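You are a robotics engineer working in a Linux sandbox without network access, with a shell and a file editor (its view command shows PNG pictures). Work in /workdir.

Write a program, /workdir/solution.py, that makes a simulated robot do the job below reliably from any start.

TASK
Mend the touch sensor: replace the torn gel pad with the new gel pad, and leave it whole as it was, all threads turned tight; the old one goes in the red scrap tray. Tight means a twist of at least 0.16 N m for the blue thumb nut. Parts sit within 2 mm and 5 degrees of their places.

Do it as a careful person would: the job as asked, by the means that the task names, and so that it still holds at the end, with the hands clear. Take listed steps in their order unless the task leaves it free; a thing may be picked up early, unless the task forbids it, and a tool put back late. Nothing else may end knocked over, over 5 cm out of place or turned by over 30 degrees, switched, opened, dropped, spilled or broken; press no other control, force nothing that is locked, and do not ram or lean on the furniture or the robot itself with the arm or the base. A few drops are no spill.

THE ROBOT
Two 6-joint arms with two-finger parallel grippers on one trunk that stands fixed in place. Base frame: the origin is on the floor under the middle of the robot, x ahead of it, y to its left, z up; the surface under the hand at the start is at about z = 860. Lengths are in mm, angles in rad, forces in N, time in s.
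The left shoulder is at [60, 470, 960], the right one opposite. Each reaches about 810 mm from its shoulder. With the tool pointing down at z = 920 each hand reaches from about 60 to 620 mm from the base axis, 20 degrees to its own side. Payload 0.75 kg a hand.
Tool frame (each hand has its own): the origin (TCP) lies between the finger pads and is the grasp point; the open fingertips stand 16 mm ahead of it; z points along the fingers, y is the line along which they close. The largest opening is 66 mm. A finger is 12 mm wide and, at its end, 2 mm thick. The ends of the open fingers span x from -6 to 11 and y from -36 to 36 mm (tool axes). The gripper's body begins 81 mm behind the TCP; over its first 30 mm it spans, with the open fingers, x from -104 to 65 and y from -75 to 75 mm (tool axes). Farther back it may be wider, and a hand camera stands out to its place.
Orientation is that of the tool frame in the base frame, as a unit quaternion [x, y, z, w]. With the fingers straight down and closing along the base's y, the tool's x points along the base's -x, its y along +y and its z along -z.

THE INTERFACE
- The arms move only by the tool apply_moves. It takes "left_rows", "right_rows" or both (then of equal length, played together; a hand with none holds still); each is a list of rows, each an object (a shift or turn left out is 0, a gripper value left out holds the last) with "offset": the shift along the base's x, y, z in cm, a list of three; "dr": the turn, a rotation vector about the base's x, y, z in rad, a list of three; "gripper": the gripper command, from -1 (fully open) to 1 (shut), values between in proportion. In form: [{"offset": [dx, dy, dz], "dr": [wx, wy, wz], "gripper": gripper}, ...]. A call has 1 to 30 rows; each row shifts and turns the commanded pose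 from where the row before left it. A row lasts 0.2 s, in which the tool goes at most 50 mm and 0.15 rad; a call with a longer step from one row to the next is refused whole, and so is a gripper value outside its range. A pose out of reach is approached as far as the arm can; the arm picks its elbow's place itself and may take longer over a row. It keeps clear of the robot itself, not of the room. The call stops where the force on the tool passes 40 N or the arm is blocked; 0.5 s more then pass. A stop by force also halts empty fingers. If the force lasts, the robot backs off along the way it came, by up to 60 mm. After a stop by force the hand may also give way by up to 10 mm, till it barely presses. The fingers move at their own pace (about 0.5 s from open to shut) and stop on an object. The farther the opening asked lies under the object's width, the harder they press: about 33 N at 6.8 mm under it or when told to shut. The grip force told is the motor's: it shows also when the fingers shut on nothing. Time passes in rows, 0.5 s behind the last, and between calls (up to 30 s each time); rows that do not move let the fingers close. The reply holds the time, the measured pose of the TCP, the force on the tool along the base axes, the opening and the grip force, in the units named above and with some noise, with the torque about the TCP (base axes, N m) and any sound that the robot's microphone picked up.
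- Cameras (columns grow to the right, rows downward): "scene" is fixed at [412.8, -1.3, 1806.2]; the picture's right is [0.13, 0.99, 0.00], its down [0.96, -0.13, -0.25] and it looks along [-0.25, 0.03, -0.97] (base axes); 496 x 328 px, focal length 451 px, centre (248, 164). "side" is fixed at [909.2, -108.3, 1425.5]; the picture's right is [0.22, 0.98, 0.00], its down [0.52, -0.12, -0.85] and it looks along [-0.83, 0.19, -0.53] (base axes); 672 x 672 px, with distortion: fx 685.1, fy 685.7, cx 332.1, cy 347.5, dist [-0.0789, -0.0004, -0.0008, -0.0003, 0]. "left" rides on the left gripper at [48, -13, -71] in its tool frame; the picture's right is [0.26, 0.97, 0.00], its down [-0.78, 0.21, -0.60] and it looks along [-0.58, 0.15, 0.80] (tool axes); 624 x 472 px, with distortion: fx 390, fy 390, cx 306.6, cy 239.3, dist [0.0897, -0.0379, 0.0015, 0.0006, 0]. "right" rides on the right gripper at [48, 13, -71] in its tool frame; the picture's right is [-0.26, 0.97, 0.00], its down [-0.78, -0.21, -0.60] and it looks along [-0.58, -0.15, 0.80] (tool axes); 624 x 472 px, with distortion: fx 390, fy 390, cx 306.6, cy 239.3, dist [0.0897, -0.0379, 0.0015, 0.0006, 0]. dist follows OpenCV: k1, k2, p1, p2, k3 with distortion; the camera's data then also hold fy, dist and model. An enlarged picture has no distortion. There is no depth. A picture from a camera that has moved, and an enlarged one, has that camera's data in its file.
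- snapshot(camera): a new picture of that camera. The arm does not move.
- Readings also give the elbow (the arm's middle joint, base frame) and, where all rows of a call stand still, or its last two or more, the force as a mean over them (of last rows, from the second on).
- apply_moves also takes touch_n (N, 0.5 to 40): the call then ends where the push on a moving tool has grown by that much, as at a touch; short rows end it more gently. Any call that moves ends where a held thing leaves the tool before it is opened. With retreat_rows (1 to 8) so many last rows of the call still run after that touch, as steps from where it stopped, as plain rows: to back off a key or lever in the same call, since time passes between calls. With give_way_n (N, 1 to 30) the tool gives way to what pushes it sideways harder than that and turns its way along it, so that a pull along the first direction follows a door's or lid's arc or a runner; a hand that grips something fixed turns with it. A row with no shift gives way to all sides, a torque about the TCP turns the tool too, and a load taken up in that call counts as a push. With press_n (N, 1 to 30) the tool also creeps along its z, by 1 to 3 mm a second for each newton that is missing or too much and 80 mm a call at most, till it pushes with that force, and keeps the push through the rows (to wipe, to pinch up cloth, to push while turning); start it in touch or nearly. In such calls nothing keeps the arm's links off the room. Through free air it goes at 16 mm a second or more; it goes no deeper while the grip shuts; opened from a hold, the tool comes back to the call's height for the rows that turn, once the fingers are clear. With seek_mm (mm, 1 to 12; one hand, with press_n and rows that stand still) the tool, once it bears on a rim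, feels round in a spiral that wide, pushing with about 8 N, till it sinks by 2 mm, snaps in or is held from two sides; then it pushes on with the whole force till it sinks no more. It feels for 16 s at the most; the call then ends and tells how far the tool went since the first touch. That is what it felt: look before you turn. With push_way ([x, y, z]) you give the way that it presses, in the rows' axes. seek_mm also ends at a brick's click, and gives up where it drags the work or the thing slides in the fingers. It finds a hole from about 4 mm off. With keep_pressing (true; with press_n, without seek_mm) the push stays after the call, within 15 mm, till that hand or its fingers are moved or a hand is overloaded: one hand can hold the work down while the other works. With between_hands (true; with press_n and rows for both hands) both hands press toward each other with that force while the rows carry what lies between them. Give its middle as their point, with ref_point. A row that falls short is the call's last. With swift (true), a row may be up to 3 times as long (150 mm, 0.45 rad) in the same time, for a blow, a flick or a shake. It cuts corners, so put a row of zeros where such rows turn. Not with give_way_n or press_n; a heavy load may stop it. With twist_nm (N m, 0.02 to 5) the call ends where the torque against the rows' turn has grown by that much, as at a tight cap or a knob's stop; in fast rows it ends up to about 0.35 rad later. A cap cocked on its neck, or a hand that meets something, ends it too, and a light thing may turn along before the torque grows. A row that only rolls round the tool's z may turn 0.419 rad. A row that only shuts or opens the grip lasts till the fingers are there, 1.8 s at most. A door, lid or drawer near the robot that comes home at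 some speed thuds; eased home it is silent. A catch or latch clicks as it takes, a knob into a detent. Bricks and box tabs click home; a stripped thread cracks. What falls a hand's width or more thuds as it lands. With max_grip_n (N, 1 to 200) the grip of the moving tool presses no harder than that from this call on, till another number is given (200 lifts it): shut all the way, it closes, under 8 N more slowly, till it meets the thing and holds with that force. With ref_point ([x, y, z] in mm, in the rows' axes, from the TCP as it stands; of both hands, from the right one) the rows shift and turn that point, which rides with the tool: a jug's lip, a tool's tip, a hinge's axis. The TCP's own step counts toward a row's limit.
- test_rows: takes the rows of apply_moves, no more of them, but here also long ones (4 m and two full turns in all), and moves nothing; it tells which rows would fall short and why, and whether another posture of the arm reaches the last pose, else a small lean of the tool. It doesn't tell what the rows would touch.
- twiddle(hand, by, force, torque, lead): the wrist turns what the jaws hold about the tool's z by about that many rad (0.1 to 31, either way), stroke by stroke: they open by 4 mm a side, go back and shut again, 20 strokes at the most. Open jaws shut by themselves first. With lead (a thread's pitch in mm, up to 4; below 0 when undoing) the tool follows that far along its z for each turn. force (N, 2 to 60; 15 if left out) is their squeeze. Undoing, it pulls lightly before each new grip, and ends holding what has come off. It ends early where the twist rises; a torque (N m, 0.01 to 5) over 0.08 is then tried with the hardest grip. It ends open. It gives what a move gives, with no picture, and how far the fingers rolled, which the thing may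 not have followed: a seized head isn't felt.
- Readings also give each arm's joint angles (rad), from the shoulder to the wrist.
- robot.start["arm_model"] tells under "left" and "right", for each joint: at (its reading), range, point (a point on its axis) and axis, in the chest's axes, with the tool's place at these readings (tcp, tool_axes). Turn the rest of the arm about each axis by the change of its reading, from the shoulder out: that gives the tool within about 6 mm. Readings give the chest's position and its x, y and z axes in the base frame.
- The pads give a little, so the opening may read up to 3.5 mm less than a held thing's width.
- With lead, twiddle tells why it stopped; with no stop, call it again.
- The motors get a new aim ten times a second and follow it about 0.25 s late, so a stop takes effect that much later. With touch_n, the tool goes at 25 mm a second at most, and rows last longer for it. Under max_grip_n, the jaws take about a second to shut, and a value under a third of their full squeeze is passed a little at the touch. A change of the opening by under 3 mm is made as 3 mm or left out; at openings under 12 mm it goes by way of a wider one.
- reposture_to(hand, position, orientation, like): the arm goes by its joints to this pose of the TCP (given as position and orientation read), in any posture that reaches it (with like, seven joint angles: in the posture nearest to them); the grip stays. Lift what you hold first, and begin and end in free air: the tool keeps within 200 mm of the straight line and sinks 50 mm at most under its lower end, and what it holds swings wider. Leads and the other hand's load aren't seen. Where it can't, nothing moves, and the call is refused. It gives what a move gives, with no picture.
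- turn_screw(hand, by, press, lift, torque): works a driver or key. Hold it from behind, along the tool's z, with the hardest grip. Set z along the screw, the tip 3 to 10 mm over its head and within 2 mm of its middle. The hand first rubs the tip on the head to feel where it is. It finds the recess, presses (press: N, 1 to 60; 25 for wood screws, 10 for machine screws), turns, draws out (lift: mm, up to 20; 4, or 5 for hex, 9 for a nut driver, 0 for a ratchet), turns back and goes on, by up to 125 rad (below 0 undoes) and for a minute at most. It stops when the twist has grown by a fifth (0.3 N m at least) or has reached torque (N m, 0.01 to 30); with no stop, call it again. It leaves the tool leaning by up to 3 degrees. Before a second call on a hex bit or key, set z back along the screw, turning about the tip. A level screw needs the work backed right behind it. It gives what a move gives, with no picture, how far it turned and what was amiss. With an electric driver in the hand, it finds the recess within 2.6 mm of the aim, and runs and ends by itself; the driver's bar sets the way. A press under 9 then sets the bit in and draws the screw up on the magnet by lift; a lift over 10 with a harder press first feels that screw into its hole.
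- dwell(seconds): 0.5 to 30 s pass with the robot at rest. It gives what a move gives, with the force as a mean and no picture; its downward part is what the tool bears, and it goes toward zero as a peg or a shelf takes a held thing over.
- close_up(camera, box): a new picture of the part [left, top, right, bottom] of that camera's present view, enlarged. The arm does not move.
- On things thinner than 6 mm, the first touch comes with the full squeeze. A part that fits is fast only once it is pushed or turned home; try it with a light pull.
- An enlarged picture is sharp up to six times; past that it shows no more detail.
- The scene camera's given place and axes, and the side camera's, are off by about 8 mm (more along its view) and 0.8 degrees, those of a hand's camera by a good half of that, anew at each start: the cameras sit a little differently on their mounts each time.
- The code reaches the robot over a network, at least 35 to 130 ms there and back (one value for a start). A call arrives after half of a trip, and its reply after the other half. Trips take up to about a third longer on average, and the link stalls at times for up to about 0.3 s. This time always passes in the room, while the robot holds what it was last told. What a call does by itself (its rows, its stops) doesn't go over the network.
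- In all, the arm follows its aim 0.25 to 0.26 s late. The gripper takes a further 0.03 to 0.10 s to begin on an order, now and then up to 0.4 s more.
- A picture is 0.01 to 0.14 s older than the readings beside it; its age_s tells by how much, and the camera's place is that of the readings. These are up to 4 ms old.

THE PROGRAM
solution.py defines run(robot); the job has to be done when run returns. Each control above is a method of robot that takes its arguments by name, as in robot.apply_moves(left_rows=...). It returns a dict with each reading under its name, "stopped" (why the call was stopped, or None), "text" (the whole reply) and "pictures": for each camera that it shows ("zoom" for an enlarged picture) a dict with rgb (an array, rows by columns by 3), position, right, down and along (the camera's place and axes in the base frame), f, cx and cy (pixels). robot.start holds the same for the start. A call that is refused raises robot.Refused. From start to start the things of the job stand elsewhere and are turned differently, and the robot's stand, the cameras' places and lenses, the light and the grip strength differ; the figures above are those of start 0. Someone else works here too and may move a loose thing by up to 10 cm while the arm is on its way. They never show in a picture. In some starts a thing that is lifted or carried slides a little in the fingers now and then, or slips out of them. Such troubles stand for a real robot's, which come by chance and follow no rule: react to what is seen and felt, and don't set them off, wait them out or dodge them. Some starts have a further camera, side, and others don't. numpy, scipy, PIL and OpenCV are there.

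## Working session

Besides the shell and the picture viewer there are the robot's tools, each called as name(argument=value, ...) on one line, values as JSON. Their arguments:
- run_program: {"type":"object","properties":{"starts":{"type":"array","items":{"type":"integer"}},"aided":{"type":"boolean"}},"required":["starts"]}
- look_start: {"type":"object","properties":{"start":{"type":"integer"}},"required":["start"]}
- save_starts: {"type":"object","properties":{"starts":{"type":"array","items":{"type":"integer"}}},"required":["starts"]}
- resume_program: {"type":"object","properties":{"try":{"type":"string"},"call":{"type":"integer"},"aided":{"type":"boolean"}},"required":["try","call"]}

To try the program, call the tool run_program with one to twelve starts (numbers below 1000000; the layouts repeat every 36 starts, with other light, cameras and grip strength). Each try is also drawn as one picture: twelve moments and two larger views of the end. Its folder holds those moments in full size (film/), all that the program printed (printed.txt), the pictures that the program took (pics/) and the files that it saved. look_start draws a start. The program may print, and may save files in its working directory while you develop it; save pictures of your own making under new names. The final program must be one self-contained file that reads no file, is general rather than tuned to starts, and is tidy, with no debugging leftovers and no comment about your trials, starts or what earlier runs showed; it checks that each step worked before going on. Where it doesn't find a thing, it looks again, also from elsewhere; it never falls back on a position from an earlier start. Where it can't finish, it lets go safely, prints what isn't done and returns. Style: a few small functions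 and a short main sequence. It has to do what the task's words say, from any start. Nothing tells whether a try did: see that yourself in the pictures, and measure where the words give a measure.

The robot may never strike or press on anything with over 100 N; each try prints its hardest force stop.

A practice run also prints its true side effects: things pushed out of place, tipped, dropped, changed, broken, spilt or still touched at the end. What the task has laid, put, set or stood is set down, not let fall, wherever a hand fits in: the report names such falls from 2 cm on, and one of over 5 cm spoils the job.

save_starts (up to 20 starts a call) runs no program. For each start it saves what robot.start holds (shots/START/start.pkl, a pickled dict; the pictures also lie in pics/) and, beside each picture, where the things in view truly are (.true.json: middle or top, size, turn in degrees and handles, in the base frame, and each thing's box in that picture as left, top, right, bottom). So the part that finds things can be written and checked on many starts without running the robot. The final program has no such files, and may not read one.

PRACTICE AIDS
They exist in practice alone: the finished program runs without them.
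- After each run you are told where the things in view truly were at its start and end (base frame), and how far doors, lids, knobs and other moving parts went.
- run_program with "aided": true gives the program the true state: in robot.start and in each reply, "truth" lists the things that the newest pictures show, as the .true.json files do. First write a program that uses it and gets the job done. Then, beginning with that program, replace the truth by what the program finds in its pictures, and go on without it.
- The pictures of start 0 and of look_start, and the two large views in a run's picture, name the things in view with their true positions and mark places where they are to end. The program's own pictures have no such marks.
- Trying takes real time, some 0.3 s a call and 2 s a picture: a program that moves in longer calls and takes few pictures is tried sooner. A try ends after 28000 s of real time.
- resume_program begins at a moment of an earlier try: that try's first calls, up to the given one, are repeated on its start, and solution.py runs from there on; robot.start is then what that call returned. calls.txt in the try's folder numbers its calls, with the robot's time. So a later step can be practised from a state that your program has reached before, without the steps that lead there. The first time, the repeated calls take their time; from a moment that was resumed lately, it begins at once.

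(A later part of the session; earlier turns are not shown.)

```bash
cd /workdir && wc -l src/*.py && cat src/a_geometry.py src/b_view.py
```

```text
  185 src/a_geometry.py
  140 src/b_view.py
  174 src/c_hand.py
  232 src/d_bench.py
  435 src/e_job.py
 1166 total
"""Replace the touch sensor's torn gel pad: open the sensor, scrap the old pad, fit the new one, close it tight."""
from contextlib import suppress

import cv2
import numpy as np
from scipy.spatial.transform import Rotation

inv, norm = np.linalg.inv, np.linalg.norm
TABLE = 860.0
TIP = 16.0
DOWN = np.diag([-1.0, 1.0, -1.0])
LEAN, ROLL, FAR = 0.7, 2.52, 650.0
PITCH, THREAD, SNUG, TIGHT = 1.0, 6.0, 0.22, 0.32
MATCH, SURE = 0.5, 0.7


class Mishap(Exception):
    """A step did not work out and may be tried again."""


# ---------------------------------------------------------------- geometry

def turn(vector):
    return Rotation.from_rotvec(vector).as_matrix()


def pose(position=(0, 0, 0), rotation=np.eye(3)):
    T = np.eye(4)
    T[:3, :3], T[:3, 3] = rotation, position
    return T


def level(position=(0, 0, 0), yaw=0.0):
    return pose(position, turn([0, 0, yaw]))


def yaw_of(T):
    return np.arctan2(T[1, 0], T[0, 0])


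def tilt_of(T):
    return np.arccos(np.clip(T[2, 2], -1, 1))


def apply(T, points):
    return np.asarray(points, float) @ T[:3, :3].T + T[:3, 3]


def shifted(T, step):
    """T moved by a shift and, if six numbers are given, turned about its own origin."""
    return pose(T[:3, 3] + step[:3], turn(step[3:]) @ T[:3, :3] if len(step) > 3 else T[:3, :3])


def raised(T, height):
    return shifted(T, [0, 0, height])


def step_to(goal, T):
    return np.r_[goal[:3, 3] - T[:3, 3], Rotation.from_matrix(goal[:3, :3] @ T[:3, :3].T).as_rotvec()]


def apart(A, B):
    return norm(A[:2, 3] - B[:2, 3])


def tool_at(T, height, yaw=0.0):
    """The tool pointing down on a frame, with its fingertips this high over the origin."""
    return T @ level((0, 0, height + TIP), yaw) @ pose(rotation=DOWN)


def grid(*axes):
    return np.stack(np.meshgrid(*axes), -1).reshape(-1, len(axes))


def spread(reach, pitch):
    run = np.arange(-reach, reach + 0.01, pitch)
    return grid(run, run, [0.0])


# ---------------------------------------------------------------- shapes

def box(length, width, radius=0.0):
    angle = np.linspace(0, np.pi / 2, 4 if radius else 1)
    corner = np.c_[length / 2 - radius + radius * np.cos(angle), width / 2 - radius + radius * np.sin(angle)]
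    return np.vstack([corner, (corner * [-1, 1])[::-1], -corner, (corner * [1, -1])[::-1]])


def disc(diameter, x=0.0):
    angle = np.arange(24) * np.pi / 12
    return np.c_[x + diameter / 2 * np.cos(angle), diameter / 2 * np.sin(angle)]


class Prism:
    """A convex outline between two heights; `shown` names its top, bottom and upright edges that can be seen."""

    def __init__(self, outline, bottom, top, shown="tbu", solid=True):
        self.outline, self.bottom, self.top, self.shown, self.solid = outline, bottom, top, shown, solid
        sides = np.roll(outline, -1, 0) - outline
        self.run = np.r_[0, np.cumsum(norm(sides, axis=1))]
        self.way = np.c_[sides / norm(sides, axis=1)[:, None], np.zeros(len(sides))]
        self.normal = np.vstack([np.cross(self.way, [0, 0, 1]), [0, 0, 1], [0, 0, -1]])
        self.offset = np.r_[(self.normal[:-2, :2] * outline).sum(1), top, -bottom]
        self.corners = np.vstack([np.c_[outline, np.full(len(outline), z)] for z in (bottom, top)])

    def moved(self, x, y, z):
        return Prism(self.outline + [x, y], self.bottom + z, self.top + z, self.shown, self.solid)

    def edges(self, eye, gap):
        """Rows of point and direction along the edges that face the eye."""
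        facing = (self.normal @ eye > self.offset)[:-2]
        run = np.arange(gap / 2, self.run[-1], gap)
        side = np.searchsorted(self.run, run) - 1
        ring = np.c_[self.corners[side] + self.way[side] * (run - self.run[side])[:, None], self.way[side]]
        rows = [np.zeros((0, 6))]
        if "t" in self.shown:
            rows.append(ring + [0, 0, self.top - self.bottom, 0, 0, 0])
        if "b" in self.shown:
            rows.append(ring[facing[side] | (eye[2] < self.bottom)])
        if "u" in self.shown:
            for x, y in self.outline[facing != np.roll(facing, 1)]:
                rows += [[x, y, z, 0, 0, 1] for z in np.arange(self.bottom + gap / 2, self.top, gap)]
        return np.vstack(rows)

    def clearance(self, points):
        return (points @ self.normal.T - self.offset).max(1).min()

    def hides(self, eye, points):
        rate = (points - eye) @ self.normal.T + 1e-9
        cut = (self.offset - 0.2 - self.normal @ eye) / rate
        return self.solid & (np.where(rate < 0, cut, 0).max(1) < np.where(rate > 0, cut, 1).min(1).clip(max=1))


class Finger:
    """One finger's outline in the tool frame, as the hand's camera sees it."""
    solid = True

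    def __init__(self, side, opening):
        tip = np.array([[-1.2, 0, TIP], [8.6, 0, TIP], [8.6, 2.07, TIP], [-1.2, 2.07, TIP]])
        root = tip + 45 * np.array([[-0.37, 0.104, -1], [0.204, 0.104, -1], [0.204, 0.438, -1], [-0.37, 0.438, -1]])
        self.corners = (np.vstack([tip, root]) + [0, opening / 2, 0]) * [1, side, 1]

    def edges(self, eye, gap):
        rows = []
        for a, b, part in ((0, 1, 0.9), (0, 4, 0.8), (2, 6, 0.55)):
            length = norm(self.corners[b] - self.corners[a])
            way = (self.corners[b] - self.corners[a]) / length
            rows += [np.r_[self.corners[a] + way * run, way] for run in np.arange(1.2, part * length, gap)]
        return np.array(rows)

    def hides(self, eye, points):
        return np.zeros(len(points), bool)


def corners(shape, T):
    return apply(T, np.vstack([prism.corners for prism in shape]))


def fingers(opening):
    return [Finger(-1, opening), Finger(1, opening)]


def hand_hull(opening):
    """Points on the outside of the fingers, the camera and the gripper's body, in the tool frame."""
    jaws = [[x, side * (opening / 2 + 2 + 0.44 * h), TIP - h]
            for h in range(0, 91, 15) for x in (-2 - 0.37 * h, 0, 9 + 0.2 * h) for side in (-1, 1)]
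    camera = [[x, y, z] for x, z in ((32, -56), (55, -68), (80, -82)) for y in (-36, -12, 12, 36)]
    return np.vstack([jaws, camera, grid(np.linspace(-104, 65, 7), np.linspace(-75, 75, 6), [-81])])


STUD = 43.0
STUDS = {x: [Prism(disc(6, x), 64.8, 80.3, "u"), Prism(disc(4, x), 80.3, 81.3, "t")] for x in (-STUD, STUD)}
BODY = [Prism(box(123.5, 83.3), 0, 17.9, "t"), Prism(box(49.4, 43.7, 1.7), 19.9, 56.1),
        Prism(box(37, 31.1), 50, 56.1, "t", False), *[Prism(disc(11, x), 20, 64.8, "tu") for x in STUDS],
        *STUDS[-STUD], *STUDS[STUD]]
NUT = [Prism(disc(21.8), 4.3, 13), Prism(disc(13), 0, 4.3, "bu"), Prism(disc(6.4), 0, 13, "tb", False)]
BEZEL = [Prism(box(110.2, 43.9, 12), -0.2, 7.5), Prism(box(27.6, 21.6), 0, 8.1, "t", False),
         *[Prism(disc(7.4, x), 0, 8, "t", False) for x in STUDS]]
PAD = [Prism(box(36.1, 30.1), 1.7, 15.7), Prism(box(25.5, 19.9, 2), 15.7, 25.4, "tu")]
TRAY = [Prism(box(110, 85, 8), 0, 26, "t", False), Prism(box(104, 79, 5), 4, 26, "t", False),
        *[Prism(box(104, 3) + [0, y], 0, 26, "") for y in (-41, 41)],
        *[Prism(box(3, 79) + [x, 0], 0, 26, "") for x in (-53.5, 53.5)]]

# Lowest and highest hue, saturation and value; the hue is OpenCV's, plus 20 so that red does not wrap.
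GREEN, BLUE, RED = ((80, 100, 35), (115, 255, 255)), ((122, 155, 45), (135, 255, 255)), ((12, 115, 60), (24, 255, 255))
PALE_BLUE, GREY, WOOD = ((120, 55, 60), (134, 175, 255)), ((0, 0, 45), (180, 70, 255)), ((28, 50, 60), (45, 255, 255))


# ---------------------------------------------------------------- seeing

def camera_place(picture):
    axes = np.array([picture["right"], picture["down"], picture["along"]]).T
    return pose(picture["position"], Rotation.from_matrix(axes).as_matrix())


def coloured(rgb, colour):
    hsv = cv2.cvtColor(rgb, cv2.COLOR_RGB2HSV)
    hsv[..., 0] = (hsv[..., 0] + 20) % 180
    return cv2.inRange(hsv, *colour) // 255


class View:
    """A picture, with the pose of the camera that took it."""

    def __init__(self, picture, place):
        self.rgb, self.place = picture["rgb"], place
        self.focal = np.array([picture["f"], picture.get("fy", picture["f"])])
        self.centre = np.array([picture["cx"], picture["cy"]]) - 0.5
        self.distortion = np.array(picture.get("dist", np.zeros(5)), float)
        self.tone = cv2.GaussianBlur(np.log(self.rgb.astype(np.float32) + 15), (0, 0), 0.7)
        self.free = np.ones(self.rgb.shape[:2], np.uint8)

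    def project(self, points):
        local = apply(inv(self.place), points)
        x, y = np.moveaxis(local[..., :2] / local[..., 2:].clip(min=5), -1, 0)
        k1, k2, p1, p2, k3 = self.distortion
        r = np.minimum(x * x + y * y, 1.5)
        gain = 1 + k1 * r + k2 * r ** 2 + k3 * r ** 3
        bent = [x * gain + 2 * p1 * x * y + p2 * (r + 2 * x * x), y * gain + p1 * (r + 2 * y * y) + 2 * p2 * x * y]
        return np.stack(bent, -1) * self.focal + self.centre

    def on_plane(self, pixels, z):
        flat = (np.asarray(pixels, float) - self.centre) / self.focal
        flat = cv2.undistortPoints(flat.reshape(-1, 1, 2), np.eye(3), self.distortion).reshape(-1, 2)
        rays = np.c_[flat, np.ones(len(flat))] @ self.place[:3, :3].T
        return self.place[:3, 3] + rays * (z - self.place[2, 3]) / rays[:, 2:].clip(max=-0.01)

    def read(self, image, pixels, outside=cv2.BORDER_REPLICATE):
        pixels = pixels.astype(np.float32)
        return cv2.remap(image, pixels[..., 0], pixels[..., 1], cv2.INTER_LINEAR, borderMode=outside)

    def region(self, points):
        hull = cv2.convexHull(self.project(points).clip(-9999, 9999).astype(np.int32))
        return cv2.fillConvexPoly(np.zeros_like(self.free), hull, 1)

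    def cover(self, shape, T, margin=3):
        """Leave out of later fits what this shape hides; through its holes the view stays free."""
        hidden = np.zeros_like(self.free)
        for part in shape:
            points = apply(T, part.corners)
            if part.solid:
                hidden |= self.region(points)
            else:
                hidden &= 1 - np.minimum(*map(self.region, np.split(points, 2)))
        self.free &= 1 - cv2.dilate(hidden, np.ones((2 * margin + 1,) * 2))

    def patches(self, colour, size, z, slack):
        """Level poses of the patches of this colour at height z, those of about this size and on wood first."""
        smooth = cv2.medianBlur(self.rgb, 3)
        mask, wood, found = coloured(smooth, colour) * self.free, coloured(smooth, WOOD), []
        for contour in cv2.findContours(mask, cv2.RETR_EXTERNAL, cv2.CHAIN_APPROX_NONE)[0]:
            if len(contour) > 12:
                middle, sides, angle = cv2.minAreaRect(self.on_plane(contour[:, 0], z)[:, :2].astype(np.float32))
                T = level((*middle, z), np.radians(angle + 90 * (sides[1] > sides[0])))
                misfit = abs(np.log((np.sort(sides)[::-1] + 1) / size)).max()
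                on_wood = self.read(wood, self.project(apply(T, np.c_[disc(size[0] + 45), np.zeros(24)]))[None]).mean()
                if misfit < slack and on_wood > 0.6 - 0.55 * slack and 150 < middle[0] < 640:
                    found.append((misfit - on_wood, T))
        return [T for _, T in sorted(found, key=lambda item: item[0])]

    def outline(self, shape, T, gap):
        """The shape's edge points in its own frame, their pixels, the normals there, and which are in sight."""
        eye = apply(inv(T), self.place[:3, 3])
        rows = np.vstack([part.edges(eye, gap) for part in shape])
        rows = rows[~np.any([part.hides(eye, rows[:, :3]) for part in shape], 0)]
        pixels = self.project(apply(T, rows[:, :3]))
        way = self.project(apply(T, rows[:, :3] + 0.1 * rows[:, 3:])) - pixels
        normals = way[:, ::-1] * [-1, 1] / (norm(way, axis=1)[:, None] + 1e-9)
        return rows[:, :3], pixels, normals, self.read(self.free, pixels[None], cv2.BORDER_CONSTANT)[0] > 0

    def edge_near(self, pixels, normals, span):
        """Offset and strength of the best edge within span pixels along each normal."""
        run = np.arange(-span - 1, span + 1.1, 0.5)
        line, along = pixels[:, None] + normals[:, None] * run[:, None], normals[:, None, ::-1] * [1, -1]
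        profile = np.mean([self.read(self.tone, line + k * along) for k in (-1.5, 0, 1.5)], 0)
        rise = norm(profile[:, 2:] - profile[:, :-2], axis=2)
        before, at, after, run = rise[:, :-2], rise[:, 1:-1], rise[:, 2:], run[2:-2]
        score = (at >= np.maximum(before, after)) * np.minimum(at, 0.12 + 0.2 * at) * np.exp(-0.8 * (run / span) ** 2)
        best = np.arange(len(pixels)), score.argmax(1)
        fine = 0.25 * (before - after)[best] / np.minimum((before - 2 * at + after)[best], -1e-6)
        return run[best[1]] + fine.clip(-0.5, 0.5), at[best] * (score[best] > 0)

    def search(self, shape, starts, shifts, keep=3):
        """The few shifted starts whose outline lies best on the picture's edges."""
        soft = cv2.GaussianBlur(self.tone, (0, 0), 1.5)
        found = []
        for start in starts:
            points, _, normals, _ = self.outline(shape, start, 3.0)
            pixels = self.project(apply(start, points) + shifts[:, None])
            contrast = norm(self.read(soft, pixels + 3 * normals) - self.read(soft, pixels - 3 * normals), axis=2)
            score = np.where(self.read(self.free, pixels, cv2.BORDER_CONSTANT), contrast.clip(max=0.5), 0.15).mean(1)
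            found += [(score[i], shifted(start, shifts[i])) for i in np.argsort(-score)[:3 if len(starts) < 99 else 1]]
        return [T for _, T in sorted(found, key=lambda item: -item[0])[:keep]]

    def fit(self, shape, start, doubt, spans):
        """Pull the outline onto the picture's edges; gives the pose and the share of the outline that matches."""
        change, prior = np.zeros(6), np.diag(1 / np.square(doubt))
        for span in spans:
            T = shifted(start, change)
            points, pixels, normals, seen = self.outline(shape, T, 1.2)
            if seen.sum() < 20:
                return T, 0.0
            points, pixels, normals = points[seen], pixels[seen], normals[seen]
            offset, strength = self.edge_near(pixels, normals, span)
            trust = ((strength - 0.03) / 0.08).clip(0, 1)
            slope = np.stack([((self.project(apply(shifted(T, d), points)) - pixels) * normals).sum(1) / d.sum()
                              for d in np.diag([0.01] * 3 + [1e-4] * 3)], 1)
            for width in np.geomspace(span, max(span / 5, 0.6), 6):
                weight = trust / (1 + (offset / width) ** 2) ** 2 / (2 * width) ** 2
                step = np.linalg.solve(slope.T @ (slope * weight[:, None]) + prior,
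                                       slope.T @ (weight * offset) - prior @ change)
                change, offset = change + step, offset - slope @ step
        return shifted(start, change), np.sum((abs(offset) < 1) & (trust > 0.3)) / max(len(points), 50 + 0.1 * len(seen))

    def locate(self, shape, starts, shifts, doubt, spans=(5, 3, 2), keep=3):
        fits = [self.fit(shape, start, doubt, spans) for start in self.search(shape, starts, shifts, keep) + starts[:1]]
        return max(fits, key=lambda fit: fit[1])

    def tumbled(self, shape, patch, attitudes):
        """Locate a shape that may lie any way up, and at any height on the line of sight to a patch."""
        ray = self.place[:3, 3] - patch[:3, 3]
        heights = np.arange(TABLE + 6, TABLE + 95, 11) - patch[2, 3]
        shifts = (heights[:, None, None] * ray / ray[2] + spread(6, 2)).reshape(-1, 3)
        middle = pose((0, 0, -np.ptp(corners(shape, pose())[:, 2]) / 2))
        starts = [pose(patch[:3, 3], rotation) @ middle for rotation in attitudes]
        return self.locate(shape, starts, shifts, np.repeat([10, 0.2], 3), (10, 7, 5, 3, 2, 2), 24)
```

```bash
cd /workdir && cat src/c_hand.py src/d_bench.py
```

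```text
# ---------------------------------------------------------------- the hands

class Hand:
    """One arm. Its poses are the readings, with the skew that its camera finds taken out of the orientation."""
    SPAN, WRIST, CLEAR = 578.0, 200.0, TABLE + TIP + 125

    def __init__(self, robot, side):
        self.robot, self.side, self.reply = robot, side, robot.start
        model = robot.start["arm_model"][side]
        self.shoulder = np.add(model["point"][1], robot.start["chest position"])
        self.roll_sense = -np.sign(np.dot(model["axis"][6], model["tool_axes"][2]))
        self.skew, self.aim = np.eye(3), DOWN
        self.told_mount, self.mount = inv(self.pose) @ camera_place(robot.start["pictures"][side]), None
        self.held, self.grip = None, None

    def reading(self, name):
        return np.array(self.reply[f"{self.side}_{name}"], float)

    def outward(self, position):
        """The turn about the upright that points the base's x from the shoulder to a position."""
        return turn([0, 0, np.arctan2(position[1] - self.shoulder[1], position[0] - self.shoulder[0])])

    def skew_at(self, position):
        return self.outward(position) @ self.skew @ self.outward(position).T

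    @property
    def read_pose(self):
        return pose(self.reading("position"), Rotation.from_quat(self.reading("orientation")).as_matrix())

    @property
    def pose(self):
        T = self.read_pose
        return pose(T[:3, 3], self.skew_at(T[:3, 3]) @ T[:3, :3])

    @property
    def opening(self):
        return float(self.reading("gripper_width"))

    @property
    def wound(self):
        return self.roll_sense * self.reading("joint angles")[6]

    def wind(self, T):
        """The wrist's roll at a tool pose."""
        return yaw_of(pose(rotation=self.outward(T[:3, 3]).T @ T[:3, :3] @ DOWN))

    def distance(self, T):
        return norm(T[:2, 3] - self.shoulder[:2])

    def leaning(self, T, pivot=None):
        """T, leant outward about a pivot as far as it takes to reach it with ease."""
        pivot = (T if pivot is None else pivot)[:3, 3]
        leans = Rotation.from_rotvec(np.outer(np.arange(0, -0.8, -0.02), self.outward(pivot)[:, 1]))
        wrists = pivot + leans.apply(apply(T, [0, 0, -self.WRIST]) - pivot)
        lean = leans[np.argmin(norm(wrists - self.shoulder, axis=1).clip(min=self.SPAN))].as_matrix()
        return pose(pivot + lean @ (T[:3, 3] - pivot), lean @ T[:3, :3])

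    def play(self, rows, **options):
        """Run the rows, and tell whether the touch, twist or seat that the options wait for ended them."""
        for i in range(0, len(rows), 30):
            self.reply = self.robot.apply_moves(**{self.side + "_rows": rows[i:i + 30]}, **options)
            why = self.reply["stopped"] or ""
            for row in rows[i:i + 30]:
                self.aim = turn(row.get("dr", [0, 0, 0])) @ self.aim
            if "now the measured" in why:
                self.aim = self.read_pose[:3, :3]
            if "asked" in why or "seek_mm" in options:
                return True
            if why:
                raise Mishap(f"the {self.side} hand {why}")
        return False

    def shift(self, step, pace=35.0, swing=0.13, rest=0, **options):
        step = np.r_[step, 0, 0, 0][:6]
        count = int(max(norm(step[:3]) / pace, norm(step[3:]) / swing)) + 1
        unit = np.repeat([0.1, 0.001], 3)
        parts = np.diff(np.round(np.linspace(0, step, count + 1) / unit) * unit, axis=0)
        rows = [{"offset": list(part[:3] / 10), "dr": list(part[3:])} for part in parts]
        return self.play(rows + [{"offset": [0, 0, 0]}] * rest, **options)

    def move(self, goal, pace=35.0):
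        goal = pose(goal[:3, 3], self.skew_at(goal[:3, 3]).T @ goal[:3, :3])
        self.shift(step_to(goal, pose(self.reading("position"), self.aim)), pace, rest=1)

    def upright(self, position, wind):
        return pose(position, self.outward(position) @ turn([0, 0, wind]) @ DOWN)

    def roll(self, goal, swing=0.41, step=(0, 0, 0), **options):
        """Turn the wrist to this roll, which grows anticlockwise as seen from above."""
        return self.shift(np.r_[step, (self.wound - goal) * self.aim[:, 2]], swing=swing, **options)

    def back_off(self, height):
        """Lift the tool to this height at least; the joints' friction swallows part of each lift."""
        for _ in range(3):
            if self.pose[2, 3] < height:
                self.shift([0, 0, height + 12 - self.pose[2, 3]], 10)

    def rise(self):
        if self.pose[2, 3] < self.CLEAR - 12:
            self.move(self.leaning(raised(self.pose, self.CLEAR + 6 - self.pose[2, 3])), 20)

    def travel(self, goal):
        """Go to a pose, above everything on the table unless it is close by."""
        if apart(goal, self.pose) > 25 or abs(self.wind(goal) - self.wound) > 0.4:
            self.rise()
            if abs(self.wind(goal) - self.wound) > 0.6:
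                self.roll(self.wind(goal))
            if goal[2, 3] < self.CLEAR - 12:
                self.move(self.leaning(raised(goal, self.CLEAR - goal[2, 3])))
        self.move(self.leaning(goal), 25)

    def aside(self):
        goal = pose(self.shoulder + [200, 0, 170], DOWN)
        if apart(goal, self.pose) > 25:
            self.travel(goal)

    def glide(self, goal, within=1.0):
        """Come down on a position, mending on the way the sideways miss that the joints' friction leaves."""
        spare = self.pose[2, 3] - goal[2, 3] + 30
        for _ in range(12):
            miss = goal[:3, 3] - self.pose[:3, 3]
            if miss[2] > -1.5 and (norm(miss[:2]) < within or miss[2] > 2):
                break
            sag = 2 * max(0, -miss @ self.outward(goal[:3, 3])[:, 0])  # an inward step makes the arm sink
            drop = np.clip(-miss[2] - sag, 0, max(4, -miss[2] / 2))
            spare -= drop
            if spare < 0:
                raise Mishap(f"something is in the way of the {self.side} hand")
            self.shift(np.r_[0.7 * miss[:2], -drop], 8)

    def touch_down(self, goal):
        """Lower the tool till it touches, and tell how far above the goal it stays."""
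        gap = self.pose[2, 3] - goal[2, 3]
        for _ in range(4):
            self.shift([0, 0, -gap - 18], 3, touch_n=5)
            before, gap = gap, self.pose[2, 3] - goal[2, 3]
            if gap < 2 or gap > before - 0.5:
                break
        return gap

    def jaws(self, opening, **options):
        self.play([{"gripper": 1 - min(opening, 66) / 33}], **options)

    def shut_on(self, thing, force=200):
        self.jaws(0, max_grip_n=force)
        if not self.feels(thing):
            raise Mishap(f"the fingers missed the {thing.name}")

    def feels(self, thing):
        return any(-4.5 < self.opening - width < 2.5 for _, width in thing.grips)

    def view(self):
        """A picture from the hand's camera, whose place on the hand is found once from the fingers' outline."""
        picture = self.robot.snapshot(camera=self.side)["pictures"][self.side]
        if self.mount is None:
            shifts = grid(*[np.arange(-9, 9.1, 1.2)] * 2, np.arange(-18, 18.1, 2)) @ self.told_mount[:3, :3].T
            view = View(picture, self.told_mount)
            T, _ = view.locate(fingers(self.opening), [pose()], shifts, np.repeat([8, 0.006], 3), (8, 5, 3, 2))
            self.mount = inv(T) @ self.told_mount
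        tool = camera_place(picture) @ inv(self.told_mount)
        view = View(picture, pose(tool[:3, 3], self.skew_at(tool[:3, 3]) @ tool[:3, :3]) @ self.mount)
        view.tool = view.place @ inv(self.mount)
        view.cover(fingers(self.opening), view.tool)
        return view

    def straighten(self, view, T):
        """A thing that stands level was seen at T: learn the skew from its tilt, and give its level pose."""
        here, fix = view.tool[:3, 3], turn(np.cross(T[:3, 2], [0, 0, 1]))
        self.skew = self.outward(here).T @ fix @ self.outward(here) @ self.skew
        swing = pose(here - fix @ here, fix)
        view.place = swing @ view.place
        return level((swing @ T)[:3, 3], yaw_of(T))


# ---------------------------------------------------------------- the things on the table

class Thing:
    """`face` is the colour, size and height of the face that it is known by; the fingertips go `hold` above its foot."""

    def __init__(self, name, shape, face, hold=0.0, widths=(), seat=None, fitted=False):
        self.name, self.shape, self.face, self.hold, self.seat, self.fitted = name, shape, face, hold, seat, fitted
        self.grips = [(np.pi * (k / len(widths) + half), width) for k, width in enumerate(widths) for half in (0, 1)]
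        self.place, self.lost, self.turns, self.misses = None, False, 0.0, 0

    @property
    def rest(self):
        """Where it lies on the sensor; a nut stands higher by the turns that it is undone."""
        return np.add(self.seat, [0, 0, PITCH * np.clip(self.turns, 0, THREAD)])

    @property
    def attitudes(self):
        """The ways in which it may lie after a fall."""
        tilts = np.arange(0, 61 if self.shape is BEZEL else 181, 15)
        spins = [0] if self.shape is NUT else np.arange(0, 180, 22.5)
        return Rotation.from_euler("ZYZ", grid(np.arange(0, 360, 15), tilts, spins), degrees=True).as_matrix()


class Bench:
    """What is known of the things and of the free room between them."""
    CELL, CELLS = 4.0, (160, 400)
    # How far round its last place a thing is sought, in what steps, how much its pose may give, and the edges' spans.
    WIDE = 27, 3, [15, 15, 15, 0.06, 0.06, 0.08], (12, 8, 5, 3, 2)
    NEAR = 12, 1.5, [4, 4, 4, 0.012, 0.012, 0.06], (5, 3, 2)
    FINE = 1.5, 1.5, [1, 1, 0.15, 0.001, 0.001, 0.003], (4, 3, 2)

    def __init__(self, robot):
        self.robot, self.hands = robot, [Hand(robot, "left"), Hand(robot, "right")]
        self.sensor = Thing("sensor", BODY, (GREY, (123, 83), 18), 28, [44])
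        self.tray = Thing("tray", TRAY, (RED, (110, 85), 20))
        self.bezel = Thing("bezel", BEZEL, (GREEN, (110, 44), 7), 2.5, [44], (0, 0, 66), True)
        self.nuts = [Thing("nut", NUT, (BLUE, (23, 23), 11), 5, [22] * 6, (x, 0, 74), True) for x in STUDS]
        self.old = Thing("torn pad", PAD, (GREY, (38, 32), 16), 10.5, [30, 36], (0, 0, 50), True)
        self.new = Thing("new pad", PAD, (PALE_BLUE, (38, 32), 13), 10.5, [30, 36], (0, 0, 50))
        self.things = [self.sensor, self.tray, self.bezel, *self.nuts, self.old, self.new]
        self.hand, self.room, self.home, self.blocked = None, None, None, []
        self.corner, self.scene_error, self.pulled = np.array([100.0, -800.0]), np.zeros(3), np.zeros(3)

    def standing(self):
        return [thing for thing in self.things if not thing.fitted and all(hand.held is not thing for hand in self.hands)]

    def shape(self, thing):
        fitted = [part for part in self.things if part.fitted and thing is self.sensor]
        return thing.shape + [prism.moved(*part.rest) for part in fitted for prism in part.shape]

    def hand_for(self, thing, favourite):
        """The hand that holds a thing, else the favourite if it gets there, else the nearer one."""
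        return min(self.hands, key=lambda hand: (hand.held is not thing, hand is not favourite
                                                 or hand.distance(thing.place) > FAR, hand.distance(thing.place)))

    def put(self, thing, T):
        """Note a thing's place; the sensor and its parts move as one, and each of two like ends keeps its name."""
        if tilt_of(T) < 0.1:
            T = level(T[:3, 3], yaw_of(T))
        if thing.place is not None and T[:3, 0] @ thing.place[:3, 0] < 0:
            T = T @ level(yaw=np.pi)
        if thing.lost and thing in self.nuts:
            *aside, height = (inv(self.sensor.place) @ T)[:3, 3] - thing.seat
            thing.fitted = norm(aside) < 6 and abs(height - 3) < 8 and tilt_of(T) < 0.2
            thing.turns = np.clip(thing.turns, height / PITCH - 1, height / PITCH + 1)
        thing.place, thing.lost = T, False
        for part in self.things:
            if part.fitted and self.sensor.place is not None:
                part.place = self.sensor.place @ level(part.rest)

    def spot(self, view, thing, slack=0.55):
        """Patches of the thing's colour where no like thing is known to be."""
        colour, size, z = (GREEN, self.bezel.face[1], 73) if thing is self.sensor and self.bezel.fitted else thing.face
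        likes = [other for other in self.things if other is not thing and other.place is not None and not other.lost
                 and other.face[0] is colour and other.shape is thing.shape]
        for other in likes:
            view.cover(other.shape, other.place, 5)
        patches = view.patches(colour, size, TABLE + z, slack)
        return [T for T in patches if all(apart(T, other.place) > 18 for other in likes)
                and (thing.place is None or apart(T, thing.place) < 400)][:3]

    def scene(self):
        for hand in self.hands:
            hand.aside()
        picture = self.robot.snapshot(camera="scene")["pictures"]["scene"]
        return View(picture, shifted(camera_place(picture), self.scene_error))

    def outlooks(self):
        """Views of the whole table: from above with the arms out of the way, and then from the hands."""
        yield self.scene()
        for hand in self.hands:
            for angle in np.sign(hand.shoulder[1]) * np.array([-1.1, -0.6, 0]):
                hand.travel(level(hand.shoulder, angle) @ pose((260, 0, 150), DOWN))
                yield hand.view()

    def survey(self):
        """Find the things, and map the clear wood round them."""
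        for count, view in enumerate(self.outlooks()):
            for thing in self.standing():
                for T in self.spot(view, thing)[:1] if thing.place is None else []:
                    self.put(thing, raised(T, TABLE - T[2, 3]))
            if count == 0:
                self.map_room(view)
            missing = [thing.name for thing in self.standing() if thing.place is None]
            if not missing:
                return
        raise Mishap(f"the {missing[0]} is not to be seen")

    def map_room(self, view):
        for thing in self.standing():
            if thing.place is not None:
                view.free &= 1 - cv2.dilate(view.region(corners(self.shape(thing), thing.place)), np.ones((13, 13)))
        x, y = (self.corner[k] + self.CELL * np.arange(self.CELLS[k]) for k in (0, 1))
        pixels = view.project(grid(x, y, [TABLE])).reshape(len(y), len(x), 2)
        top = view.read(cv2.medianBlur(view.rgb, 5), pixels, cv2.BORDER_CONSTANT)
        rough = cv2.morphologyEx(np.log(top[..., 1] + np.float32(15)), cv2.MORPH_GRADIENT, np.ones((2, 2))) > 0.12
        taken = (rough | (coloured(top, WOOD) == 0)) * view.read(view.free, pixels)
        clear = cv2.blur(taken.astype(np.float32), (7, 7)) < 0.3
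        self.room = cv2.distanceTransform(clear.astype(np.uint8), cv2.DIST_L2, 5).T * self.CELL

    def realign(self, step):
        """The hand has found the sensor this far from where the scene camera did: move the rest alike."""
        self.scene_error, self.corner = self.scene_error + step, self.corner + step[:2]
        for thing in self.standing()[1:]:
            thing.place = shifted(thing.place, step)

    def crowding(self, points, spared=None, margin=22.0):
        """How near these points come to other things: nothing from the margin on, and 10 for each touch."""
        cells = ((points[:, :2] - self.corner) / self.CELL).astype(int).clip(0, np.subtract(self.CELLS, 1))
        gaps = [np.maximum(self.room[tuple(cells.T)], points[:, 2] - TABLE - 45).min()]
        for thing in self.standing():
            local = apply(inv(thing.place), points)
            if thing is not spared and norm(local, axis=1).min() < 100 + margin:
                gaps += [prism.clearance(local) for prism in self.shape(thing) if prism.solid]
        return 10 * np.sum((1 - np.minimum(gaps, margin) / margin) ** 3)

    def choose(self, options, cost_of, points_of, spared=None):
        """The option whose own cost and crowding add up to the least."""
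        costs, least, best = [cost_of(option) for option in options], np.inf, None
        for i in np.argsort(costs):
            if costs[i] < least and (total := costs[i] + self.crowding(points_of(options[i]), spared)) < least:
                least, best = total, options[i]
        if best is None:
            raise Mishap("there is no room")
        return best

    def see_held(self, hand):
        """A new picture from the hand, in which what it holds is measured and then left out."""
        view = hand.view()
        if hand.held:
            slides = grid(np.arange(-9, 9.1, 1.5), [-1.5, 0, 1.5], np.arange(-6, 6.1, 3)) @ view.tool[:3, :3].T
            starts = [view.tool @ pose(hand.grip[:3, 3], turn([0, pitch, 0]) @ hand.grip[:3, :3]) for pitch in (0, -0.2, 0.2)]
            T, match = view.locate(hand.held.shape, starts, slides, np.repeat([5, 0.03], 3))
            if match < MATCH:
                raise Mishap(f"the {hand.held.name} is not seen in the fingers")
            hand.grip = inv(view.tool) @ T
            view.cover(hand.held.shape, T)
        return view

    def measure(self, view, thing, scope):
        reach, pitch, doubt, spans = scope
        if thing is self.tray and any(hand.held for hand in self.hands):  # too little of it shows to tell a tilt
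            doubt = np.multiply(doubt, [1, 1, 1, 0.05, 0.05, 1])
        starts = [shifted(thing.place, [0, 0, 0, 0, 0, yaw * doubt[5]]) for yaw in (0, -1, 1)]
        return view.locate(self.shape(thing), starts, spread(reach, pitch), doubt, spans)

    def seek(self, view, thing):
        """Fits wherever the thing's colour shows: level on the table, and then, for a part, any way up."""
        for patch in self.spot(view, thing):
            starts = [raised(patch, TABLE - patch[2, 3]) @ level(yaw=np.pi * k / 20) for k in range(20)]
            yield view.locate(self.shape(thing), starts, spread(12, 3), *self.WIDE[2:])
        for patch in self.spot(view, thing, 1.1) if thing.seat and thing.lost else []:
            yield view.tumbled(thing.shape, patch, thing.attitudes)

    def sight(self, hand, thing, scope=NEAR):
        """Measure a thing's place in a new picture from the hand."""
        view = self.see_held(hand)
        T, match = self.measure(view, thing, scope)
        if scope is self.WIDE and (match < SURE or thing.lost):
            T, match = max([(T, match), *self.seek(view, thing)], key=lambda fit: fit[1])
        if match < (SURE if thing.lost else MATCH):
            thing.lost = thing.lost or scope is self.WIDE
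            raise Mishap(f"the {thing.name} is not where it was")
        self.put(thing, T if thing.seat else hand.straighten(view, T))
        return view

    def check_seat(self, view, part):
        """Give a part up for lost if its outline fits clearly better away from its seat."""
        _, seated = view.fit(part.shape, part.place, [0.3, 0.3, 0.15, 0.003, 0.003, 0.01], (3, 2))
        T, free = view.locate(part.shape, [part.place], grid([-1, 1], [-1, 1], np.arange(0, 16, 1.5)), np.repeat([3, 0.05], 3))
        if free < MATCH or (free > seated + 0.15 and norm(step_to(T, part.place)[:3]) > 2):
            part.place, part.lost = T, True
            raise Mishap(f"the {part.name} does not sit in its place")

    def look_over(self, hand, thing, side=0):
        """Look down on a thing from above everything, from its handier side or the other, and follow it if it moved."""
        for other in self.hands:
            if other is not hand:
                other.aside()
        if hand.mount is None and thing.seat:  # only a large thing shows a hand's skew
            self.look_over(hand, min(self.sensor, self.tray, key=lambda large: hand.distance(large.place)))
        stand_off = pose((25, -35 * np.sign(hand.told_mount[1, 3]) if hand.held else 0, 0))
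        for _ in range(3):
            foot = level((*thing.place[:2, 3], TABLE), yaw_of(thing.place))
            looks = [tool_at(foot, 135, yaw) @ stand_off for yaw in (np.pi / 2, -np.pi / 2)]
            look = sorted(looks, key=lambda T: abs(hand.wind(T)))[side]
            hand.travel(hand.leaning(hand.upright(look[:3, 3], np.clip(hand.wind(look), -ROLL, ROLL)), foot))
            view = self.sight(hand, thing, self.WIDE)
            if apart(foot, thing.place) < 35:
                break
        return view

    def hiding_places(self, thing):
        last = thing.place
        yield last
        yield from self.spot(self.scene(), thing, 1.1)
        for x, y in disc(260)[::4]:
            yield shifted(last, [x, y, 0])

    def hunt(self, thing):
        """Look for a lost thing where it last was, where its colour shows from above, and then round about."""
        last = thing.place
        for place in self.hiding_places(thing):
            for side in (0, 1):
                thing.place = place
                with suppress(Mishap):
                    if place[0, 3] > 170:
                        return self.look_over(self.hand_for(thing, self.hand), thing, side)
                thing.place, thing.lost = last, True
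        raise Mishap(f"the {thing.name} is not to be found")
```

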